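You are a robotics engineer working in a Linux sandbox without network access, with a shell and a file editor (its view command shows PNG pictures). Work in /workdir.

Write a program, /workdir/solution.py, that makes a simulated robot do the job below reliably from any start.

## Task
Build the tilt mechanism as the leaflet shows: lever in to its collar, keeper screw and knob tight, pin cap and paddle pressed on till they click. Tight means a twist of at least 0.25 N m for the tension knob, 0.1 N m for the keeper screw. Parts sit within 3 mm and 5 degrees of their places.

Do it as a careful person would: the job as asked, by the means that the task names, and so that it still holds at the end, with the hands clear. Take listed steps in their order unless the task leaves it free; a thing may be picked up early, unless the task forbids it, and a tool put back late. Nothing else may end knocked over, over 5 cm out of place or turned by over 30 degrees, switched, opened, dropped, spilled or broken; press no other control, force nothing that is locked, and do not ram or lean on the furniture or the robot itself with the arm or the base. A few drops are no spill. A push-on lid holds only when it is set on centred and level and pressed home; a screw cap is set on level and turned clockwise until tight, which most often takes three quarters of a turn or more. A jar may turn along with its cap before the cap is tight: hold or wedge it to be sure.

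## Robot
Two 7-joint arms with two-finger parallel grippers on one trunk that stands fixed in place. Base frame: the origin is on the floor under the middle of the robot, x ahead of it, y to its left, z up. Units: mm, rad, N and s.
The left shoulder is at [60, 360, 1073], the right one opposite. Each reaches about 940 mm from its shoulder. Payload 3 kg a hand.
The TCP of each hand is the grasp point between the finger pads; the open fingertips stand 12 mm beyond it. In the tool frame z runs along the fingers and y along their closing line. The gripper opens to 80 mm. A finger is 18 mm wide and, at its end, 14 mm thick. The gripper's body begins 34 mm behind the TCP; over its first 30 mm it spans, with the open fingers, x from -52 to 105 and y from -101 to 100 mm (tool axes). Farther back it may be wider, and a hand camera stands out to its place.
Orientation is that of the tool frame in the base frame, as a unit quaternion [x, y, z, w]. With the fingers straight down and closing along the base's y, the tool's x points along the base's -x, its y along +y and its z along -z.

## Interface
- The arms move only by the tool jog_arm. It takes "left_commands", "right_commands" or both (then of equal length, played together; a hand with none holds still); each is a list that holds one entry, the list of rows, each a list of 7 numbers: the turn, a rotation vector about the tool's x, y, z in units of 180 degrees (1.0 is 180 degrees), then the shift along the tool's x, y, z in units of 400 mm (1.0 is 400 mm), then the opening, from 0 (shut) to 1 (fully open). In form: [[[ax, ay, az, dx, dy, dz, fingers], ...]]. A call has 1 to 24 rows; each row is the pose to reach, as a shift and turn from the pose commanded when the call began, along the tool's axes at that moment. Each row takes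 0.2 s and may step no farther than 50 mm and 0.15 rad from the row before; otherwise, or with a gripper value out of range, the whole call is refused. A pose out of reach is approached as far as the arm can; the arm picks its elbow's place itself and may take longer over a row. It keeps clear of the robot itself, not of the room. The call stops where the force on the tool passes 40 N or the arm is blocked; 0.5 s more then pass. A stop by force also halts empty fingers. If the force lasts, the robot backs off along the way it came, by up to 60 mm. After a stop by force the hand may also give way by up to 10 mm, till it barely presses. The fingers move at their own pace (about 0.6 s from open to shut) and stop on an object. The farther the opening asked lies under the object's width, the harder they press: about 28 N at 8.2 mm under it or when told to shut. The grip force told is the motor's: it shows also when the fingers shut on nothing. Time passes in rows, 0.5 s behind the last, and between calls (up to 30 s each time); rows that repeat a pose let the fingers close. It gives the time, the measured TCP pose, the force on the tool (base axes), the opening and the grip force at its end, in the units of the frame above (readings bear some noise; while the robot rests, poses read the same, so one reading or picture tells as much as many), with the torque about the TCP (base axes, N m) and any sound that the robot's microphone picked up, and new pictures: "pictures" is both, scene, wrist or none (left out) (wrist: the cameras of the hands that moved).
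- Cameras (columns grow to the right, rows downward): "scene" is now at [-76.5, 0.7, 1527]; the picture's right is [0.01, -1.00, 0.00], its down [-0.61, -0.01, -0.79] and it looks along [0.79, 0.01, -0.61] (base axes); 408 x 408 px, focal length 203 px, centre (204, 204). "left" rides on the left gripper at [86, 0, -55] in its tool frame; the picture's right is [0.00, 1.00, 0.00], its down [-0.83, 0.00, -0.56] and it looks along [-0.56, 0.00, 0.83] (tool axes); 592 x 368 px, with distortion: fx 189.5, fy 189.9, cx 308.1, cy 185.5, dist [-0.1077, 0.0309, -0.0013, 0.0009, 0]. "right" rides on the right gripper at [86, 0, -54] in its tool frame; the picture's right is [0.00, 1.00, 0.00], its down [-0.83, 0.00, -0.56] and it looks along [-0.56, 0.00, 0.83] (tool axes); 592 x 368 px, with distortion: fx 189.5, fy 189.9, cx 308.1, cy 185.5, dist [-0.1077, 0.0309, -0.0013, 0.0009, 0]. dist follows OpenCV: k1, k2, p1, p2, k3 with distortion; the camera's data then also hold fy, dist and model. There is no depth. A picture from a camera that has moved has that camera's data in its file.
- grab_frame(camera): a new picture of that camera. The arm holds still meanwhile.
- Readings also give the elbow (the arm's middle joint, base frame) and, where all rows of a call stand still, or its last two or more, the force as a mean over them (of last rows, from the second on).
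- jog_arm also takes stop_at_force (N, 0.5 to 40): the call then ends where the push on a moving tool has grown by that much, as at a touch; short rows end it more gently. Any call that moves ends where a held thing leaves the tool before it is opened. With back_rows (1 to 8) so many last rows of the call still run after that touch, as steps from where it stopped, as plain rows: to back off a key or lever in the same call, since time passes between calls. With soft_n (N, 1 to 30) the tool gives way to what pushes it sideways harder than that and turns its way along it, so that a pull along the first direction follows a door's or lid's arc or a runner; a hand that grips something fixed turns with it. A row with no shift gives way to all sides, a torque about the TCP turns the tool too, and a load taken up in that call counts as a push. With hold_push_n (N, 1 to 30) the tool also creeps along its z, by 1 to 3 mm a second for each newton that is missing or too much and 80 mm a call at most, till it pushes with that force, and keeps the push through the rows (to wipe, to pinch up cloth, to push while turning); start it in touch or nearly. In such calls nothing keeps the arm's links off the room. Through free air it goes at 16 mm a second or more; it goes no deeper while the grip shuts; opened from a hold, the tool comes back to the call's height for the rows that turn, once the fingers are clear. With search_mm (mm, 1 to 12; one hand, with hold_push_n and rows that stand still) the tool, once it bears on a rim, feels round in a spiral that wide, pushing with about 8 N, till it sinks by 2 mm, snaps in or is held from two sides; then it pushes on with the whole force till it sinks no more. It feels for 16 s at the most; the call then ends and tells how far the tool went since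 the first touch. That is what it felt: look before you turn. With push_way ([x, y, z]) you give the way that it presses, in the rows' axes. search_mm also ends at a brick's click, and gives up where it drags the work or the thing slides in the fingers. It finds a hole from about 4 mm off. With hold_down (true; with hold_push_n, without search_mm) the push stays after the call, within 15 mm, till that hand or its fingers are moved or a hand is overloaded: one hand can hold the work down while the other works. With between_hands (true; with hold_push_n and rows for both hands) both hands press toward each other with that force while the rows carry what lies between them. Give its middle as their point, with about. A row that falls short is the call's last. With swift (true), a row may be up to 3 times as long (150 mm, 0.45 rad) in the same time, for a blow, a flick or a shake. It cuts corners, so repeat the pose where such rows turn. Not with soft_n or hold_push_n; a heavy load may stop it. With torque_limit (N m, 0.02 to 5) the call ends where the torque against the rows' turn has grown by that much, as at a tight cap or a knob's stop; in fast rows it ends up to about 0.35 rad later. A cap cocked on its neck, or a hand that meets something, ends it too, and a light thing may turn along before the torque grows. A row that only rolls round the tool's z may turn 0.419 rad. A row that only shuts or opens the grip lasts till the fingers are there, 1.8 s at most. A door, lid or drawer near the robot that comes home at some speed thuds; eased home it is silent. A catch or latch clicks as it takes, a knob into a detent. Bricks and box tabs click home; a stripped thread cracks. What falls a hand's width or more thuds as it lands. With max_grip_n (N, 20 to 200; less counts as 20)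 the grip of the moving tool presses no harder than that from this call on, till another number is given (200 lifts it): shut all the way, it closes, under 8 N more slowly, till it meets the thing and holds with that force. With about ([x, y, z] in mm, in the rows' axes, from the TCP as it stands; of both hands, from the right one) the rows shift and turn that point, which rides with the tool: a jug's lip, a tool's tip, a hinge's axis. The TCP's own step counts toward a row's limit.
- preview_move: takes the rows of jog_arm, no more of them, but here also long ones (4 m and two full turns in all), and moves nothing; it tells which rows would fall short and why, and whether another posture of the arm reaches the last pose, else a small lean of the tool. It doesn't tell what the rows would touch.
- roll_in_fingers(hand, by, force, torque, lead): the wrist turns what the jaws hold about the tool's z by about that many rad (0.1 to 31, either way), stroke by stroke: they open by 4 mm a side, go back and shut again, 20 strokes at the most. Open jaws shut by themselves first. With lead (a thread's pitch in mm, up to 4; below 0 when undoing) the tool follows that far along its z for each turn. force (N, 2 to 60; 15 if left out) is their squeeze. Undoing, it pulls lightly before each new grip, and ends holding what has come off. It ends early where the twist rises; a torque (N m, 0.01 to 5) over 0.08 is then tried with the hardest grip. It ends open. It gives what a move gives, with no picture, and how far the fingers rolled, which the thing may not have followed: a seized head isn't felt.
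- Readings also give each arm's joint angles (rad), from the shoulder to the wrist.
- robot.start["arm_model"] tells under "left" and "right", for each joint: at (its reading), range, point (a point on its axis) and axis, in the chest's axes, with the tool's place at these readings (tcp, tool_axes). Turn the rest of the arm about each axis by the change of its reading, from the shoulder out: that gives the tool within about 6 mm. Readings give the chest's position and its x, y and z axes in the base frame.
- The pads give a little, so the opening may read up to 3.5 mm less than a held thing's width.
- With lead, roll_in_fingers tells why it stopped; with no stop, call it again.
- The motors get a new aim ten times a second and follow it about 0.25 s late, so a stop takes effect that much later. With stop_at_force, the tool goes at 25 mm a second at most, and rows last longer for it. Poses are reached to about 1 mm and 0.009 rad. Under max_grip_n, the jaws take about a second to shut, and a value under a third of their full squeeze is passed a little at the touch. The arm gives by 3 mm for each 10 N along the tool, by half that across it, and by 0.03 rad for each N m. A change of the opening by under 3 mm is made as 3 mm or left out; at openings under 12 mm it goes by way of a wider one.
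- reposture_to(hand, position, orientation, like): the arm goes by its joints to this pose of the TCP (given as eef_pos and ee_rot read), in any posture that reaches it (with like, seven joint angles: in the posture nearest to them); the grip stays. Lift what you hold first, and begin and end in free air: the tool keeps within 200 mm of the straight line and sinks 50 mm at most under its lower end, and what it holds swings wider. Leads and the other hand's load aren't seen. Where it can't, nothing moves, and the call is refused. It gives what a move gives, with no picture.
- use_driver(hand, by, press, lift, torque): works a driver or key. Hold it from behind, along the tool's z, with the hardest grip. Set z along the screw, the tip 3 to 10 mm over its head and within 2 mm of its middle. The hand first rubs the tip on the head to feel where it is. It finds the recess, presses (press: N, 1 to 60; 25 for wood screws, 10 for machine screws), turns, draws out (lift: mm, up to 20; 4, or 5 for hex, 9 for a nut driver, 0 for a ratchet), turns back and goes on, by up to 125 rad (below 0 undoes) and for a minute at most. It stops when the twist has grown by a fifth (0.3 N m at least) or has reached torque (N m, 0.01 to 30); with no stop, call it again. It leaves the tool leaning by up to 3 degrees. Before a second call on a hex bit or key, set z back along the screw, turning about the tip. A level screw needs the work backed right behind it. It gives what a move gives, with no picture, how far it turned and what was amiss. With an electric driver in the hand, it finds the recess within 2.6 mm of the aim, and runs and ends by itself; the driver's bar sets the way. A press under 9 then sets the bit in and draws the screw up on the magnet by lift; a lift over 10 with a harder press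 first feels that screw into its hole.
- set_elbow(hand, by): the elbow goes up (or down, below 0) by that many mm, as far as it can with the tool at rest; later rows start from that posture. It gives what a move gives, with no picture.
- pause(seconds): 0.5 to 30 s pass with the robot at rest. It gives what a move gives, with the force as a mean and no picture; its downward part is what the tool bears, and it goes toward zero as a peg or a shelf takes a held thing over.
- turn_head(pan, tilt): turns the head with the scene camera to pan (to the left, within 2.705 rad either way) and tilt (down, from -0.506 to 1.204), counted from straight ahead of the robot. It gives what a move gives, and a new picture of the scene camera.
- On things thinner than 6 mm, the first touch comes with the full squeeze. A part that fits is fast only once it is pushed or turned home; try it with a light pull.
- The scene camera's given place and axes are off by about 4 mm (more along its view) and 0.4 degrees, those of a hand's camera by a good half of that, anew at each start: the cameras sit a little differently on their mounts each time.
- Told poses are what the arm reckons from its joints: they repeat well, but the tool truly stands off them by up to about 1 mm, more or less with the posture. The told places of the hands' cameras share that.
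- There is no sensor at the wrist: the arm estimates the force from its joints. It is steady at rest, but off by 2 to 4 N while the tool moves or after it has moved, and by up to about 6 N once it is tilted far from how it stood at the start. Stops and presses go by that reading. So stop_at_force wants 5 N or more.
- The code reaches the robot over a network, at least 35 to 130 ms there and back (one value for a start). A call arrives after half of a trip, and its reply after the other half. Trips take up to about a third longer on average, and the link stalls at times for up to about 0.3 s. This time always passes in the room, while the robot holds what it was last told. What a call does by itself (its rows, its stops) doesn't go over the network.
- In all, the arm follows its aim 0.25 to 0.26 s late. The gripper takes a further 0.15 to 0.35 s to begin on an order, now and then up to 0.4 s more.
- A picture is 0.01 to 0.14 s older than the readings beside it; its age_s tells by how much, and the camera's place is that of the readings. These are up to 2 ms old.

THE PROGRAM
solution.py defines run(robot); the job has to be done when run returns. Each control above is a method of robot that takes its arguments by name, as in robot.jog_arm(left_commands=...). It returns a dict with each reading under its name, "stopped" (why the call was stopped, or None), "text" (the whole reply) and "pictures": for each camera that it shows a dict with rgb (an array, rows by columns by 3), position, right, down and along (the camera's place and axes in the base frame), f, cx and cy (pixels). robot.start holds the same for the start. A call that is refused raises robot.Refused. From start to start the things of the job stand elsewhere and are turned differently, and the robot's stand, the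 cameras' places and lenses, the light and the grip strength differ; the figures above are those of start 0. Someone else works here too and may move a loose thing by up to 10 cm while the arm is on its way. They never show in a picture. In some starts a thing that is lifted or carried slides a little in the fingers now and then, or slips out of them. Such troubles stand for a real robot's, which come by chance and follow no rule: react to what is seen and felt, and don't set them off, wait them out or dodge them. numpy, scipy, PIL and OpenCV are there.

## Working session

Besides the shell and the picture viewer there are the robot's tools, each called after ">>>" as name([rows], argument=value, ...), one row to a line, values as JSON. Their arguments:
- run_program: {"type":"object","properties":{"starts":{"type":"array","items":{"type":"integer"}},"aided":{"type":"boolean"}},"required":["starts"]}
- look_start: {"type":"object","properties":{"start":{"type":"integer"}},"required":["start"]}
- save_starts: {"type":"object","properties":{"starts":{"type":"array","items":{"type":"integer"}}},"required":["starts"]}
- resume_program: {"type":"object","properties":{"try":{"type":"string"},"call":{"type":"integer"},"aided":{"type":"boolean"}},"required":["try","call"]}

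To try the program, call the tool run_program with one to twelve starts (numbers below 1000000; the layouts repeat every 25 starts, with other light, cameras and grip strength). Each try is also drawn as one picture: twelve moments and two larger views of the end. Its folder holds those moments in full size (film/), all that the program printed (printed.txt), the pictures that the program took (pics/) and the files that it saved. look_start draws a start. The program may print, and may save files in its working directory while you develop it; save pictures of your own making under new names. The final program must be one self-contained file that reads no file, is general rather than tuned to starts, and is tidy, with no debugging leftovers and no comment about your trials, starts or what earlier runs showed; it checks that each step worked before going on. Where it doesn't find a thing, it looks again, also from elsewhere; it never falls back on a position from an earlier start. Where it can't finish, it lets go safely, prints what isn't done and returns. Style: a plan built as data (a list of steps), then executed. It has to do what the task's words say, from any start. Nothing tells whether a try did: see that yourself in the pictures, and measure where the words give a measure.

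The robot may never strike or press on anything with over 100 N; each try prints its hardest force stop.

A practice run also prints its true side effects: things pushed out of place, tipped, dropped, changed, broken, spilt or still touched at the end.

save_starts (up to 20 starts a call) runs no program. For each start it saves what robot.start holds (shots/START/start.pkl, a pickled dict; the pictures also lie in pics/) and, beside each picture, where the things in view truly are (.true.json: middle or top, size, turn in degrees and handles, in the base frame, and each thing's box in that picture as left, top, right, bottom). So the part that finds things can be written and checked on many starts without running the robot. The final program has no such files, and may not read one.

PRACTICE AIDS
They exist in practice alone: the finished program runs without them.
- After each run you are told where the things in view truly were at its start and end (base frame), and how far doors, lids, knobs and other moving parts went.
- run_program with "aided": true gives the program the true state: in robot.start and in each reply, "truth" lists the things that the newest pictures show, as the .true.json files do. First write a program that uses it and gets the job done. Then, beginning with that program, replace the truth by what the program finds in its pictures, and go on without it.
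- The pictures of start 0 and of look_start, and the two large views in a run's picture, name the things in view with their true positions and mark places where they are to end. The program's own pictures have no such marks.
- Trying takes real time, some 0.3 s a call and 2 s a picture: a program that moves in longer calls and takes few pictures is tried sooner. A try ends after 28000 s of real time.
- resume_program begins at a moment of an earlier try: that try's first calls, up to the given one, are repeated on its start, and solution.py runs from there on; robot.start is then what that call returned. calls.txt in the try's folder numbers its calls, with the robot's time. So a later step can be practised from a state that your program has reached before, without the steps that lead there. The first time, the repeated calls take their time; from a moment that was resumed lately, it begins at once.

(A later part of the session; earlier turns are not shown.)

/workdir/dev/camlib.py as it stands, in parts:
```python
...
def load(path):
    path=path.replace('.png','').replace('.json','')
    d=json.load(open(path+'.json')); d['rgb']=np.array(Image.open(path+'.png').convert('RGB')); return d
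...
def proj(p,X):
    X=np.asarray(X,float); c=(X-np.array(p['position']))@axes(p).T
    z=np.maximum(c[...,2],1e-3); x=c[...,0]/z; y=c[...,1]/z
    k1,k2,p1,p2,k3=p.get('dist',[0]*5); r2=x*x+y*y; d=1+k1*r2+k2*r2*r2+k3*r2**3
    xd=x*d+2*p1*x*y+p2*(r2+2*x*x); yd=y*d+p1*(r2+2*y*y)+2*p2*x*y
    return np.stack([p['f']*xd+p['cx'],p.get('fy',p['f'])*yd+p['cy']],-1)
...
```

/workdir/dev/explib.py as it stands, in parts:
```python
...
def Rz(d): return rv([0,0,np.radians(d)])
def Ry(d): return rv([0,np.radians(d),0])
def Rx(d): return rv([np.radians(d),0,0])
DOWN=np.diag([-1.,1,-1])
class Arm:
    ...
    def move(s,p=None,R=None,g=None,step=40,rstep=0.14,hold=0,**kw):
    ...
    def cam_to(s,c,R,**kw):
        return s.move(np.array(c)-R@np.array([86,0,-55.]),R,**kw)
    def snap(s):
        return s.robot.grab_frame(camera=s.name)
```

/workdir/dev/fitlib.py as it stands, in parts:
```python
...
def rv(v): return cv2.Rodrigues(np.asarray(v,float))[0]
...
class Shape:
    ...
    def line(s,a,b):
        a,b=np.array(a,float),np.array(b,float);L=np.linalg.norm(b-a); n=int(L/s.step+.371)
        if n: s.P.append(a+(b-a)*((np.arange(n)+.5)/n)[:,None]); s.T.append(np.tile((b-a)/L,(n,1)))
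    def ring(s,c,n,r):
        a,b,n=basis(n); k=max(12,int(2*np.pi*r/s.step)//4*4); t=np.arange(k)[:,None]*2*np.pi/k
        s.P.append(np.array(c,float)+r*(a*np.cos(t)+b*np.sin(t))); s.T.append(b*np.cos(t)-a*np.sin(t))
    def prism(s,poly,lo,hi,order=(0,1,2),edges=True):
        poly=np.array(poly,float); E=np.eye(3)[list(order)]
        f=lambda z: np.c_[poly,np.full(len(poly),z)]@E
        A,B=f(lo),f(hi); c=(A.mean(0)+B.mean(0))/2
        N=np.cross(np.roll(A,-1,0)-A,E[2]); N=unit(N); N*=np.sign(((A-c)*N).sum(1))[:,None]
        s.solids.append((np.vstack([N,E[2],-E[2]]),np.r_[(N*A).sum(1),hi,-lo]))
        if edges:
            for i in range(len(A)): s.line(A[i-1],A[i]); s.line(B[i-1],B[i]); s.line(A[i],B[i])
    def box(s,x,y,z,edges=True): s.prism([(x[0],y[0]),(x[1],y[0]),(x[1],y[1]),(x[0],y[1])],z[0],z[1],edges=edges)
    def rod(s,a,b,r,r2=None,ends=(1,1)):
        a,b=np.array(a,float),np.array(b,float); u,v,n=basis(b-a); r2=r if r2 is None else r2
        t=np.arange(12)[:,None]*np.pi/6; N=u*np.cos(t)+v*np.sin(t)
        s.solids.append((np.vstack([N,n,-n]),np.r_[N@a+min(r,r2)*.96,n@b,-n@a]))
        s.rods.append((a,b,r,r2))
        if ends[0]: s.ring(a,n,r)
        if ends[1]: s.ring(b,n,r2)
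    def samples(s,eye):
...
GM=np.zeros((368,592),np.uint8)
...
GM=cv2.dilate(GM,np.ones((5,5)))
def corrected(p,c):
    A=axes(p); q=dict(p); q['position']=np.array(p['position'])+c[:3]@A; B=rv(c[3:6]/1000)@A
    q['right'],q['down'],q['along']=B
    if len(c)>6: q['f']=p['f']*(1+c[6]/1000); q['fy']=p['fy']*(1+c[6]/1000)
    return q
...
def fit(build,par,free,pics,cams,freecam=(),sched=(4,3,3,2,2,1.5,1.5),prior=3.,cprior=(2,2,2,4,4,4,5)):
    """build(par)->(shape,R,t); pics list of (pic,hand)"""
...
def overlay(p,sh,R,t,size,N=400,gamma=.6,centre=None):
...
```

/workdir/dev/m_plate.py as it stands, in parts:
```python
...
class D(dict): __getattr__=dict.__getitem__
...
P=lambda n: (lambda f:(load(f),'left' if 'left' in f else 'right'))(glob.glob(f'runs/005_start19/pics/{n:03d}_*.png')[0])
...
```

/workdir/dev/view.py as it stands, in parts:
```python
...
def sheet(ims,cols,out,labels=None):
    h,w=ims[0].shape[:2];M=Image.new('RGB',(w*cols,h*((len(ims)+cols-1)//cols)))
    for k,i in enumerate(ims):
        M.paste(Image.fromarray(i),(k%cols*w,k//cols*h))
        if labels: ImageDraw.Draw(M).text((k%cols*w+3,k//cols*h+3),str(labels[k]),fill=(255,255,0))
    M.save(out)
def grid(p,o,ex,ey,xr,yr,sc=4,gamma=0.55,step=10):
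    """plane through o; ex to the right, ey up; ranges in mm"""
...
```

View /workdir/tmp/a.png

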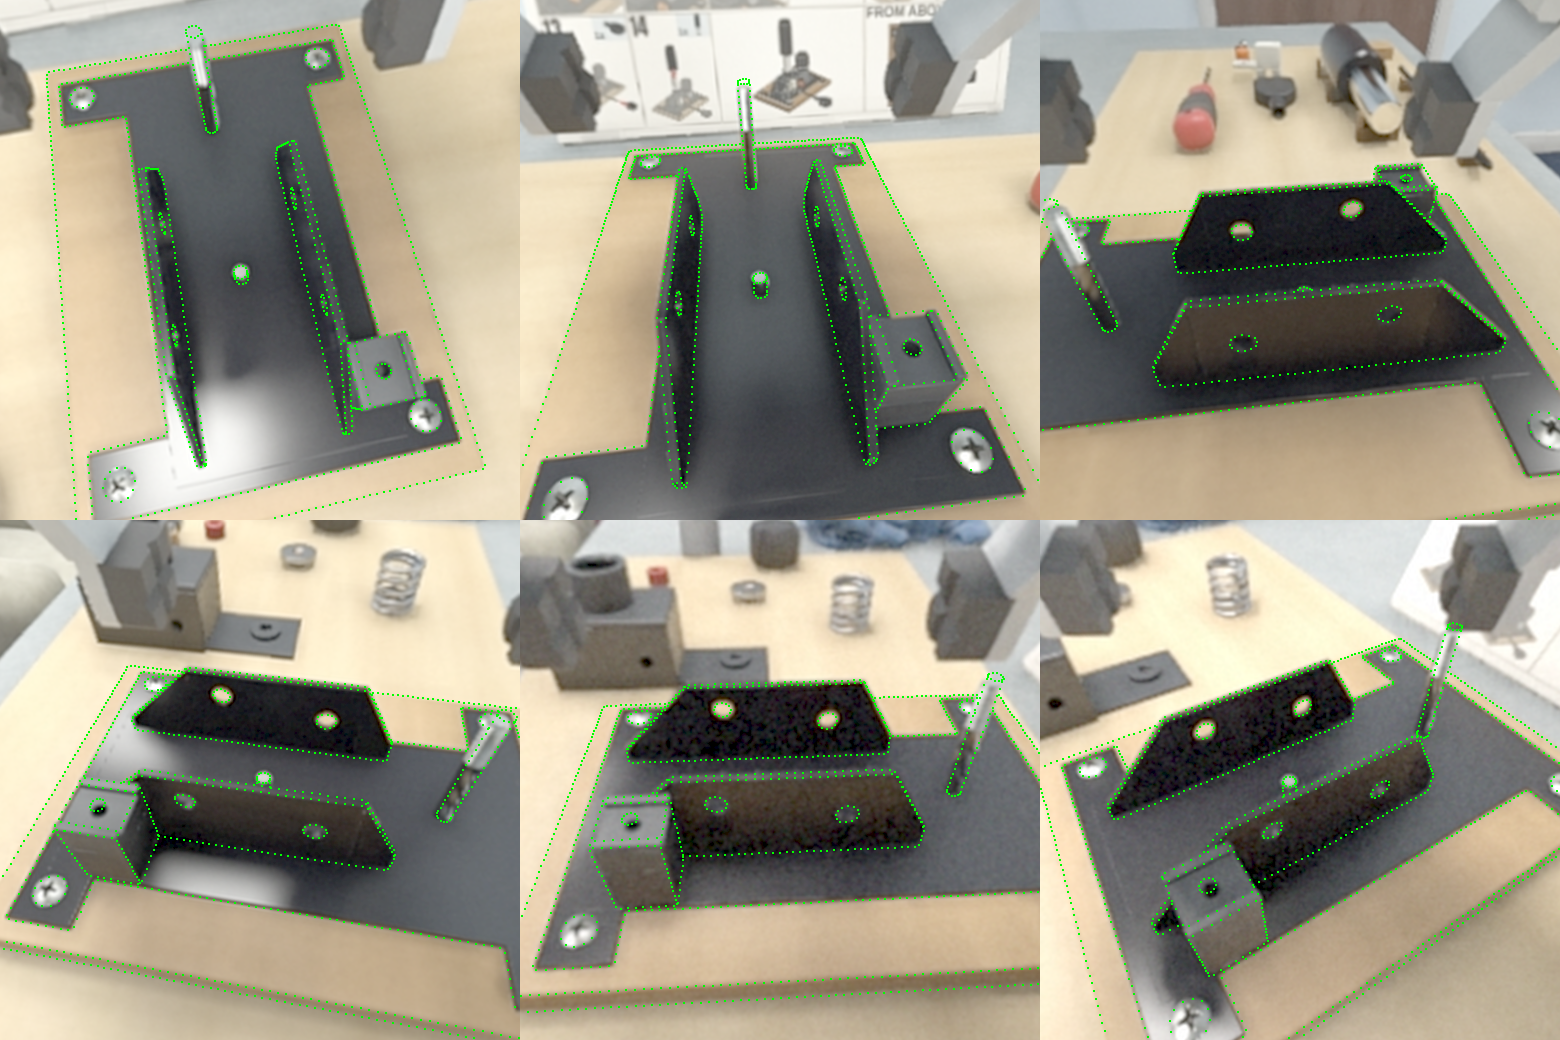

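```bash
cd /workdir; cat > dev/m_parts.py <<'E'
import sys,glob,pickle; sys.path.insert(0,'/workdir/dev')
from m_plate import *
import m_plate
par,cams=pickle.load(open('tmp/plate.pkl','rb'))
pics=[P(n) for n in (4,6,8,10,13,15,17,20,24,26,28,139,141,143,32,34,37,85,87)]
cams={'left':np.zeros(6),'right':np.zeros(6)}
for k in 'bh sh scz cz0 cz3 ct pz lz pegz stz ptz'.split(): par[k]+=1
par.update(z=749,ptz=57,rz=59,rw=3.5,str=4,x=790,y=140,yaw=0)
par=fit(build,par,[k for k in par if k not in('bl','bw','z','x','y')],pics,cams,['left','right'],(3,3,2,2,1.5,1.5,1,1))
print({k:v.round(2) for k,v in cams.items()}); pickle.dump((par,cams),open('tmp/plate2.pkl','wb'))
def pose(p): return rv([0,0,np.radians(p.yaw)]),np.array([p.x,p.y,p.z])
ims=[]
def go(name,b,par,fixed,ns,size,show,zc=15):
    pics=[P(n) for n in ns]; print(name,end=': ')
    par=fit(b,par,[k for k in par if k not in fixed.split()],pics,cams,[],(4,3,3,2,2,1.5,1.5))
    for i in show:
        s,R,t=b(par); ims.append(overlay(corrected(pics[i][0],cams[pics[i][1]]),s,R,t,size,260,.6,t+[0,0,zc]))
def housing(p):
    p=D(p);s=Shape(3)
    s.box((p.u0,p.u1),(-p.w,p.w),(0,p.h)); s.box((p.u1,p.u2),(-p.tw,p.tw),(0,p.th))
    s.rod((p.su,0,p.h),(p.su,0,p.sh),p.sr); s.ring((p.su,0,p.sh),(0,0,1),p.si)
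    s.rod((p.bu,0,p.th),(p.bu,0,p.bh),p.br); s.ring((p.bu,0,p.bh),(0,0,1),p.bi)
    for v in(-p.w,p.w): s.ring((p.pu,v,p.pz),(0,1,0),p.pr); s.ring((p.lu,v,p.lz),(0,1,0),p.lr)
    return (s,*pose(p))
go('housing',housing,dict(x=695,y=300,z=749,yaw=0,u0=-75,u1=12,u2=75,w=29,h=52,tw=24,th=3,su=-33,sh=77,sr=20,si=15,bu=52,bh=6,br=12,bi=5,pu=-8,pz=19,pr=4.5,lu=-60,lz=28,lr=4.5),'x z',(32,34,37,26,139,24,28,79,74),190,(0,1,2,4),30)
def tube(p):
    p=D(p);s=Shape(2); s.rod((0,0,0),(0,0,p.h),p.r)
    if 'ri' in p: s.ring((0,0,p.h),(0,0,1),p.ri)
    return s,rv(np.radians([p.get('a',0),p.get('b',0),0])),np.array([p.x,p.y,p.z])
go('spring',tube,dict(x=841,y=361,z=749,h=40,r=16.5,ri=13),'z',(39,41,44),80,(0,2),20)
go('washer',tube,dict(x=755,y=425,z=756,h=5,r=17,ri=5),'',(46,48,51),60,(0,2),2)
go('knob',tube,dict(x=784,y=514,z=749,h=42,r=26),'z',(53,55,58),90,(1,),20)
go('sleeve',tube,dict(x=701,y=554,z=747.5,h=37,r=23,ri=19,a=-20,b=0),'h',(60,62,65),90,(0,1,2),20)
go('stop',tube,dict(x=664,y=470,z=749,h=14,r=11,ri=4.5),'z',(67,69,72),50,(0,2),7)
go('cap',tube,dict(x=795,y=-282,z=749,h=17,r=8.5),'z',(118,120,123),50,(1,),7)
def lathe(secs):
    def b(p):
        p=D(p);s=Shape(3);g=lambda k:p[k] if isinstance(k,str) else k
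        for a,c,r,r2 in secs: s.rod((0,g(a),0),(0,g(c),0),g(r),g(r2))
        return (s,*pose(p))
    return b
go('pin',lathe([('a','b','r0','r'),('b','c','r','r'),('c','d','R','R')]),dict(x=626,y=421,z=763,yaw=0,a=-46,b=-40,c=31,d=46,r0=2.5,r=4,R=8),'y',(74,76,79,67,69),120,(0,2),0)
go('lever',lathe([('a','b','r0','r'),('b','c','r','r'),('c','d','R','R'),('d','e','r','r'),('e','f','r','r1')]),dict(x=621,y=-90,z=763,yaw=0,a=-110,b=-107,c=33,d=37,e=104,f=110,r0=3.5,r=4,R=9,r1=2),'y',(83,85,87,90,92,95,99,102),240,(1,3),0)
go('gas',lathe([('a','b','R','R'),('b','c','r','r'),('c','d','r','r1')]),dict(x=682,y=-140,z=777,yaw=0,a=-100,b=15,c=75,d=100,R=25,r=14,r1=13),'y',(83,85,87,90,92,95,97,99,102,137),240,(6,8),0)
def paddle(p):
    p=D(p);s=Shape(3)
    s.prism([(-p.w+p.k,p.a),(p.w-p.k,p.a),(p.w,p.a+p.k),(p.w,p.b),(p.n,p.c),(-p.n,p.c),(-p.w,p.b),(-p.w,p.a+p.k)],0,p.h); s.rod((0,p.c,p.az),(0,p.d,p.az),p.r)
    return (s,*pose(p))
go('paddle',paddle,dict(x=763,y=-149,z=749,yaw=4,w=22,k=5,a=-39,b=-2,c=16,n=9,d=39,h=16,r=7.5,az=8),'y z',(104,106,109,125,127,130),110,(0,2),8)
def keeper(p):
    p=D(p);s=Shape(2)
    s.box((p.a,p.b),(-p.w,p.w),(p.z0,p.h)); s.box((p.b,p.c),(-p.w,p.w),(p.t0,p.t1)); s.ring((p.hu,0,p.t1),(0,0,1),p.hr)
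    s.box((p.l0,p.l1),(p.v0,p.v1),(0,p.z0)); s.box((p.l2,p.l3),(p.v0,p.v1),(0,p.z0))
    return (s,*pose(p))
go('keeper',keeper,dict(x=779,y=-214,z=749,yaw=-13,a=-26,b=1,c=26,w=7.5,z0=17,h=40,t0=17,t1=20,hu=15,hr=3,l0=-26,l1=-17,l2=-7,l3=1,v0=-7,v1=7),'x z',(111,113,116,125,127,130,109,118,120),80,(0,1,2,3,5),20)
go('driver',lathe([('a','b','r0','r'),('b','c','r','r'),('c','d','r1','R'),('d','e','R','R')]),dict(x=835,y=-150,z=764,yaw=0,a=-102,b=-95,c=-2,d=60,e=102,r0=1.5,r=3,r1=12,R=15.5),'y',(125,127,130,104,106),230,(1,2),0)
sheet(ims,7,'tmp/a.png')
E
time python3 dev/m_parts.py
```

```text
rms 0.15 inl 0.23 yaw=0.1 bh=17.6 sh=20.1 sl=112.5 sw=80.3 si=83.7 wr=58.4 wl=45.1 scu=98.4 scv=67.2 scz=23.1 scr=6.6 ci=30.3 co=33.0 c0=-98.2 c1=-62.5 c2=21.7 c3=39.7(0.3) cz0=28.2(0.3) cz3=32.6(0.7) ct=64.9 pu=5.7(0.3) pz=43.4(0.3) pr=4.7 lu=-46.4 lz=52.5(0.3) lr=3.9 pegu=-20.2 pegz=31.3(0.3) pegr=3.1 stu=66.3 stz=83.8(0.4) str=3.0 p0=-87.3 p1=-63.6 pv0=-57.1 pv1=-33.3 ptz=58.5 rw=3.0 rz=58.5 hu=-76.0(0.3) hv=-43.3(0.3) hr=1.7
{'left': array([1.15, 0.54, 0.18, 0.22, 0.08, 2.72]), 'right': array([-2.54,  1.26, -3.96,  3.64, -1.45, -6.24])}
housing: rms 0.2 inl 0.28 y=300.1 yaw=0.2 u0=-75.2 u1=8.3 u2=74.6 w=28.7 h=50.6 tw=24.4 th=4.1 su=-35.6 sh=77.3 sr=19.5 si=15.3 bu=51.2(0.4) bh=6.0(3.0) br=10.3(0.3) bi=5.0(3.0) pu=-9.5(0.4) pz=22.2(0.4) pr=4.2(0.3) lu=-61.4(0.3) lz=30.4(0.4) lr=4.5
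spring: rms 0.23 inl 0.31 x=840.9 y=361.0 h=39.1 r=17.0 ri=13.1
washer: rms 0.21 inl 0.4 x=755.0 y=424.6 z=759.2(0.3) h=1.8(0.4) r=17.1 ri=5.3
knob: rms 0.24 inl 0.16 x=783.8 y=515.0 h=40.1(0.3) r=26.4
sleeve: rms 0.19 inl 0.37 x=701.0 y=553.5 z=747.4 r=23.0 ri=18.5 a=-20.0(0.3) b=-0.8(0.3)
stop: rms 0.18 inl 0.54 x=663.6 y=469.9 h=14.0 r=11.0 ri=4.3
cap: rms 0.14 inl 0.65 x=795.3 y=-281.7 h=14.9(0.3) r=8.4
pin: rms 0.19 inl 0.33 x=625.3 z=763.3 yaw=0.0 a=-46.2(0.3) b=-42.5(0.3) c=31.7 d=44.9 r0=2.2(0.3) r=3.9 R=7.9
lever: rms 0.2 inl 0.41 x=620.6 z=763.2 yaw=0.0 a=-109.8(0.4) b=-107.9(0.3) c=32.9 d=35.9 e=104.9(0.4) f=110.7(0.4) r0=3.0(0.4) r=3.7 R=8.7 r1=2.4(0.3)
gas: rms 0.25 inl 0.2 x=682.9 z=777.3 yaw=0.4 a=-100.2 b=15.1 c=75.1(0.3) d=100.7 R=24.1 r=13.9 r1=11.7(0.3)
paddle: rms 0.23 inl 0.3 x=762.7 yaw=0.3 w=21.2 k=6.4(0.3) a=-37.7 b=-2.4(0.4) c=15.1(0.3) n=8.8(0.4) d=39.0(0.4) h=15.6 r=7.5 az=8.7(0.3)
keeper: rms 0.22 inl 0.27 y=-213.9 yaw=-12.3 a=-26.5 b=-0.8 c=25.8 w=7.7 z0=18.0(0.3) h=40.4 t0=18.9(0.4) t1=20.5 hu=15.9 hr=3.0 l0=-26.1 l1=-18.5 l2=-9.3 l3=-1.1 v0=-7.7 v1=7.3
driver: rms 0.23 inl 0.2 x=834.3 z=762.0 yaw=-1.2 a=-102.1(0.3) b=-94.2(0.6) c=0.9 d=56.8(0.6) e=100.1(0.6) r0=0.6(0.8) r=1.1 r1=10.5(0.3) R=17.3
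real	0m7.683s
user	0m9.170s
sys	0m0.164s
```

View /workdir/tmp/a.png

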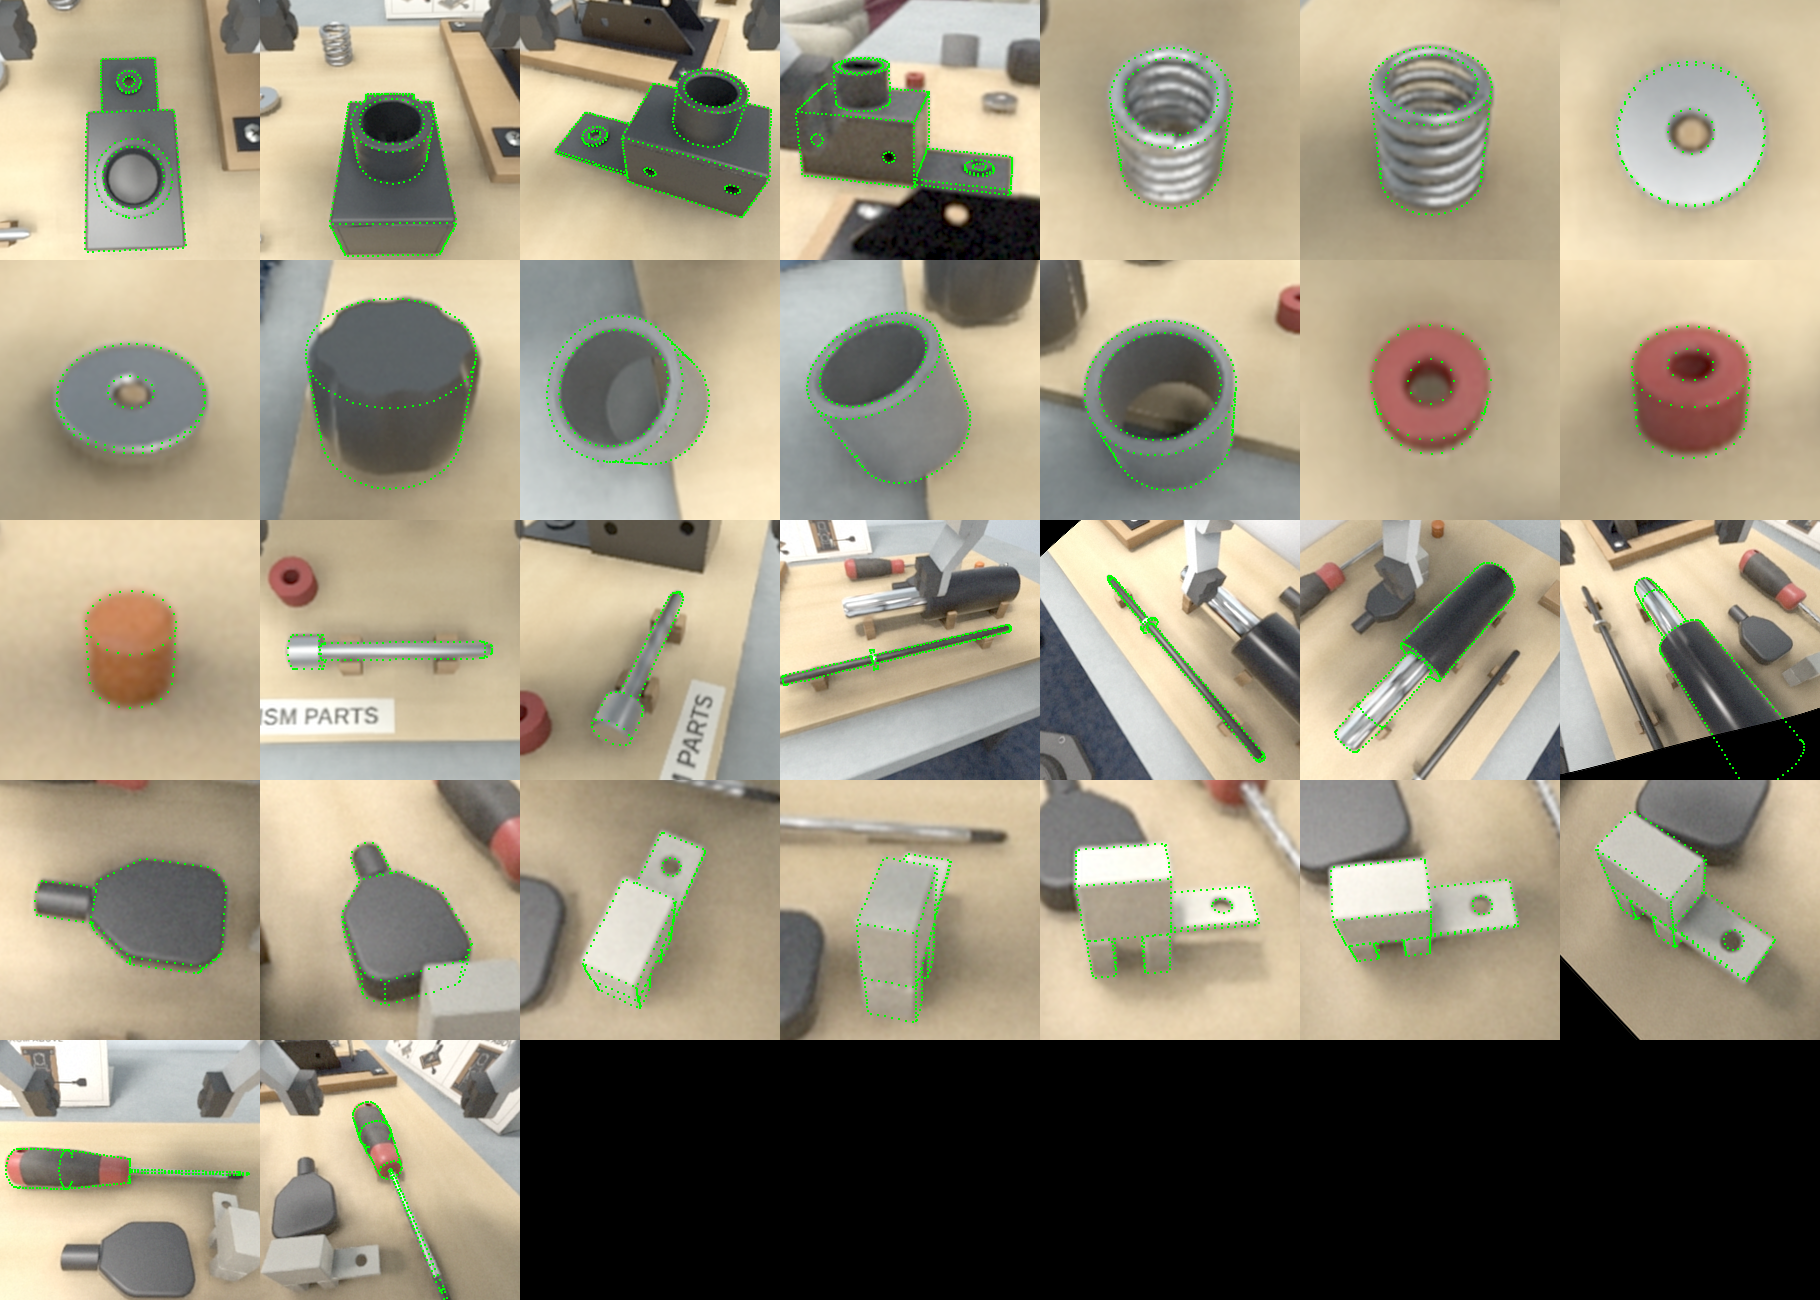

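```bash
cd /workdir
cat dev/explib.py > solution.py; cat >> solution.py <<'E'
def aim(A,T,dist,el,az):
    R=Rz(az)@Ry(-(56-el))@DOWN
    d=R@np.array([-.56,0,.83])
    A.cam_to(np.array(T)-d*dist,R,hold=1); return A.snap()
def run(robot):
    L=Arm(robot,'left'); Rr=Arm(robot,'right')
    L.move([560,300,1050]); Rr.move([560,-40,1000])
    T=np.array([560,-40,1000.])
    log=[]
    for yaw in (0,-90,-180):
        Rr.move([560,-40,1000],Rz(yaw)@DOWN)
        for g in (80,11) if yaw else (80,11):
            Rr.move(g=g,hold=3)
            r=aim(L,T+[0,0,10],200 if yaw==0 else 190,-5,-90)
            print(yaw,g,r['text'][:50],Rr.last['right_eef_pos'],Rr.last['right_ee_rot'],Rr.last['right_opening']); Rr.snap()
        aim(L,T+[0,0,80],330,0,-90)
    Rr.move([560,-40,1020],Ry(-0)@Rx(80)@Rz(-90)@DOWN,g=80)
    for g in (80,40,11,0):
        Rr.move(g=g,hold=3); aim(L,T+[0,0,20],190,0,-90); print(Rr.last['right_eef_pos'],Rr.last['right_ee_rot'],Rr.last['right_opening'])
E
```

```text
(no output)
```

>>> run_program(starts=[19])

```text
start 19: the program ran to its end; ended at 52 s after 48 calls; force stops 0; side effects: none; picture: runs/006_start19/film.png
truly, at the start (base frame, mm): mechanism plate middle [790.0, 140.0, 790.0], turned -90.0 degrees; rubber stop middle [664.0, 470.0, 756.0], turned -90.0 degrees; rocker housing middle [695.0, 300.0, 787.0], turned -90.0 degrees; pivot pin middle [626.0, 421.0, 763.0], turned -180.0 degrees; tension spring middle [841.0, 361.0, 769.0], turned -8.0 degrees; spring sleeve middle [701.0, 560.0, 765.0], turned 137.0 degrees; spring washer middle [755.0, 425.0, 758.0], turned -90.0 degrees; height lever middle [621.0, -90.0, 763.0], turned -180.0 degrees; lever keeper middle [779.0, -214.0, 769.0], turned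 77.0 degrees; short gas lift middle [682.0, -140.0, 777.0], turned 0.0 degrees; pin cap middle [795.0, -282.0, 757.0], turned 83.0 degrees; tension knob middle [784.0, 514.0, 770.0], turned -113.0 degrees; height paddle middle [763.0, -149.0, 757.0], turned 94.0 degrees; cross screwdriver middle [835.0, -150.0, 764.0], turned -90.0 degrees
truly, at the end (base frame, mm): mechanism plate middle [790.0, 140.0, 790.0], turned -90.0 degrees; rubber stop middle [664.0, 470.0, 756.0], turned -90.0 degrees; rocker housing middle [695.0, 300.0, 787.0], turned -90.0 degrees; pivot pin middle [626.0, 421.0, 763.0], turned -180.0 degrees; tension spring middle [841.0, 361.0, 769.0], turned -8.0 degrees; spring sleeve middle [701.0, 560.0, 765.0], turned 137.0 degrees; spring washer middle [755.0, 425.0, 758.0], turned -90.0 degrees; height lever middle [621.0, -90.0, 763.0], turned -180.0 degrees; lever keeper middle [779.0, -214.0, 769.0], turned 77.0 degrees; short gas lift middle [682.0, -140.0, 777.0], turned 0.0 degrees; pin cap middle [795.0, -282.0, 757.0], turned 83.0 degrees; tension knob middle [784.0, 514.0, 770.0], turned -113.0 degrees; height paddle middle [763.0, -149.0, 757.0], turned 94.0 degrees; mechanism parts board middle [760.0, 100.0, 757.0], turned -90.0 degrees; cross screwdriver middle [835.0, -150.0, 764.0], turned -90.0 degrees
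0 80 taken [559.4, -39.9, 1000.3] [0.0, 1.0, 0.0, 0.0] 80.0
0 11 taken [559.7, -39.8, 1000.1] [0.0, 1.0, 0.0, 0.0] 10.9
-90 80 taken [559.8, -40.0, 999.7] [0.706, 0.708, 0.0, -0.001] 80.0
-90 11 taken [559.8, -39.9, 999.8] [0.706, 0.708, 0.0, -0.001] 10.9
-180 80 taken [560.4, -40.3, 999.3] [0.904, 0.428, 0.0, -0.001] 80.0
-180 11 taken [559.5, -40.0, 999.9] [0.904, 0.428, 0.0, -0.001] 10.9
[559.5, -40.0, 1020.4] [0.258, 0.721, 0.215, -0.606] 80.0
[559.5, -40.1, 1020.4] [0.258, 0.721, 0.215, -0.606] 39.8
[559.5, -40.1, 1020.5] [0.258, 0.721, 0.215, -0.606] 10.9
[559.5, -40.1, 1020.4] [0.258, 0.721, 0.215, -0.606] 0.0
```

```bash
cd /workdir
python3 - <<'E'
import sys,glob; sys.path.insert(0,'/workdir/dev')
from view import *
F=sorted(glob.glob('runs/006_start19/pics/*left.png'))[1:]
print([f[-12:] for f in F])
o=[560,-40,1000]
a=[grid(load(F[i]),o,[1,0,0],[0,0,1],(-130,130),(-30,130),3,0.7) for i in (1,4)]
b=[grid(load(F[i]),o,[1,0,0],[0,0,1],(-195,195),(-30,290),2,0.7,20) for i in (2,5)]
Image.fromarray(np.vstack([np.hstack(a),np.hstack(b)])).save('tmp/a.png')
E
```

```text
['007_left.png', '011_left.png', '014_left.png', '019_left.png', '024_left.png', '027_left.png', '032_left.png', '037_left.png', '040_left.png', '045_left.png', '049_left.png', '052_left.png', '056_left.png']
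```

View /workdir/tmp/a.png

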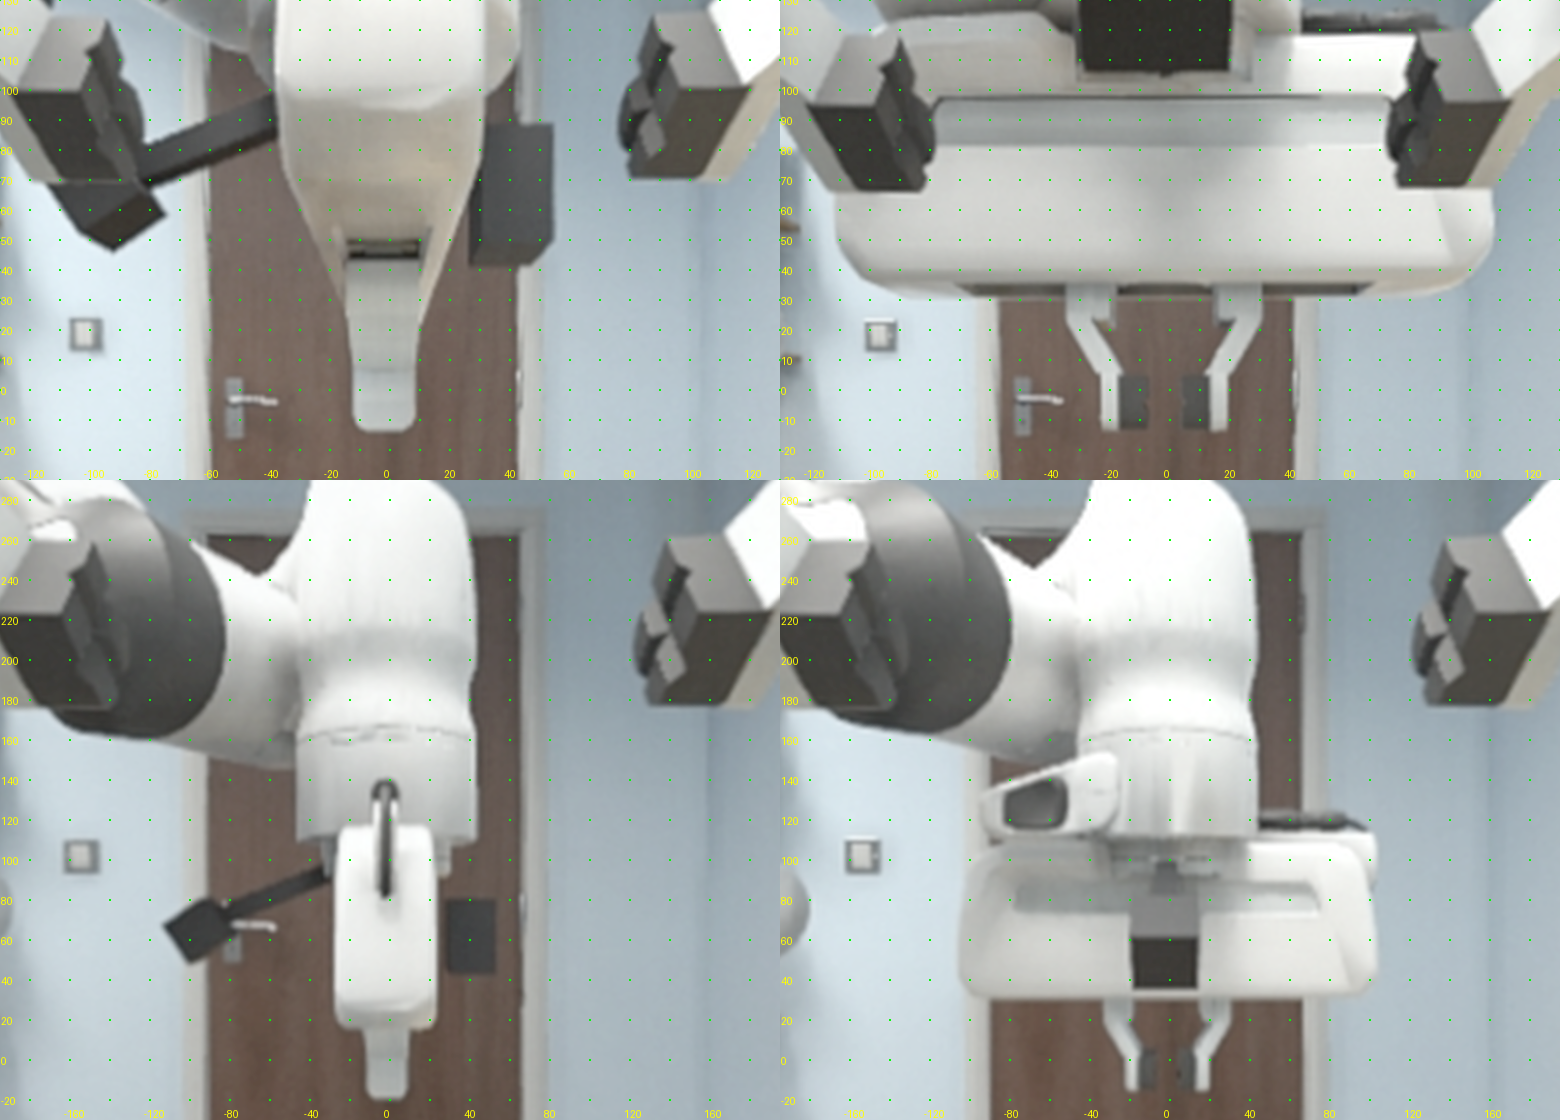

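```bash
cd /workdir
python3 - <<'E'
import sys,glob; sys.path.insert(0,'/workdir/dev')
from view import *
a=load('runs/005_start19/pics/046_left')['rgb'][215:345,110:260]
b=load('runs/005_start19/pics/046_left')['rgb'][215:345,356:506]
c=load(sorted(glob.glob('runs/006_start19/pics/*right.png'))[2])['rgb'][215:345,233:383]
im=np.hstack([a,b,c]); im=(255*(im/255.)**.6).astype(np.uint8)
Image.fromarray(im).resize((1575,455),Image.LANCZOS).save('tmp/a.png')
E
```

```text
(no output)
```

View /workdir/tmp/a.png

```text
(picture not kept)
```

```bash
cd /workdir; cat > dev/m_fing.py <<'E'
import sys,glob,pickle; sys.path.insert(0,'/workdir/dev')
from m_plate import *
import fitlib
fitlib.GM[:]=0
pics=[];cams={}
for s in range(20):
    S=pickle.load(open(f'shots/{s}/start.pkl','rb'))
    for h in('left','right'):
        p=dict(S['pictures'][h]);R=Rot.from_quat(S[h+'_ee_rot']).as_matrix();t=np.array(S[h+'_eef_pos'])
        p['position']=(p['position']-t)@R
        for k in('right','down','along'): p[k]=p[k]@R
        pics.append((p,f'{s}{h}'));cams[f'{s}{h}']=np.zeros(6)
        if s<5: print(s,h,p['position'].round(1),p['along'].round(3),p['f'],p['cx'],p['cy'],p['dist'],S[h+'_opening'])
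def build(p):
    p=D(p);s=Shape(1.5)
    for k in(1,-1):
        yi,yo=k*(40+p.i),k*(40+p.o)
        s.line((p.a,yi,p.t),(p.a,yo,p.t)); s.line((p.a,yo,p.t-1),(p.a,yo,p.b+1)); s.line((p.a-1,yo,p.b),(-p.a+1,yo,p.b)); s.line((-p.a,yo-k,p.b),(-p.a,yi+k,p.b))
    return s,np.eye(3),np.zeros(3)
par=dict(i=1.5,o=8.7,a=8.75,t=12.2,b=-5.3)
for h in cams:
    fit(build,par,[],[p for p in pics if p[1]==h],cams,[h],(5,4,3,2),cprior=(1.5,1.5,1.5,.01,.01,.01))
E
python3 dev/m_fing.py | head -10; cat >> dev/m_fing.py <<'E'
C=np.array(list(cams.values()));print('mean',C.mean(0).round(2),'sd',C.std(0).round(2))
par=fit(build,par,['o','a','t','b'],pics,cams,list(cams),(2,1.5,1.5),cprior=(1.5,1.5,1.5,2.5,2.5,2.5))
C=np.array(list(cams.values()));print('mean',C.mean(0).round(2),'sd',C.std(0).round(2),par)
ims=[]
for p,h in pics[:8]:
    q=corrected(p,cams[h]);P_,_=build(par)[0].samples(q['position']);im=cv2.resize(p['rgb'],None,fx=4,fy=4,interpolation=cv2.INTER_CUBIC)
    for x,y in np.round(proj(q,P_)*4+1.5).astype(int): im[y-1:y+1,x-1:x+1]=(0,255,0)
    ims.append(np.hstack([im[880:1240,720:1000],im[880:1240,1440:1720]]))
sheet(ims[:6],3,'tmp/a.png')
E
python3 dev/m_fing.py | tail -3
```

```text
0 left [ 85.7   0.4 -54.4] [-0.561  0.002  0.828] 189.5 308.1 185.5 [-0.1077  0.0309 -0.0013  0.0009  0.    ] 80.1
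0 right [ 85.    0.  -54.2] [-0.562  0.     0.828] 189.5 308.1 185.5 [-0.1077  0.0309 -0.0013  0.0009  0.    ] 80.1
1 left [ 85.6   0.5 -54.2] [-0.562  0.001  0.827] 189.5 308.1 185.5 [-0.1077  0.0309 -0.0013  0.0009  0.    ] 80.1
1 right [ 85.3   0.  -54.4] [-0.561  0.     0.828] 189.5 308.1 185.5 [-0.1077  0.0309 -0.0013  0.0009  0.    ] 80.1
2 left [ 86.1   0.3 -54.5] [-0.562 -0.     0.827] 189.5 308.1 185.5 [-0.1077  0.0309 -0.0013  0.0009  0.    ] 79.9
2 right [ 84.9   0.2 -54.1] [-0.562 -0.     0.827] 189.5 308.1 185.5 [-0.1077  0.0309 -0.0013  0.0009  0.    ] 79.9
3 left [ 85.9  -0.6 -54.3] [-0.563  0.     0.826] 189.5 308.1 185.5 [-0.1077  0.0309 -0.0013  0.0009  0.    ] 79.9
3 right [ 86.    0.2 -54. ] [-0.563  0.001  0.826] 189.5 308.1 185.5 [-0.1077  0.0309 -0.0013  0.0009  0.    ] 79.9
4 left [ 86.4  -0.3 -54.4] [-0.563 -0.     0.827] 189.5 308.1 185.5 [-0.1077  0.0309 -0.0013  0.0009  0.    ] 80.1
4 right [ 85.6   0.3 -54.3] [-0.563  0.     0.827] 189.5 308.1 185.5 [-0.1077  0.0309 -0.0013  0.0009  0.    ] 80.1
mean [ 0.12  0.25  0.35  0.   -0.    0.  ] sd [0.97 1.02 1.33 0.   0.   0.  ]
rms 0.14 inl 0.45 o=8.6 a=9.5 t=11.5(0.3) b=-5.5(0.3)
mean [ 0.16  0.03  0.02 -0.   -0.02  0.07] sd [0.99 0.94 1.22 0.25 0.37 0.36] {'i': 1.5, 'o': np.float64(8.598718898140215), 'a': np.float64(9.492361935533584), 't': np.float64(11.469548571007364), 'b': np.float64(-5.459204360934727)}
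```

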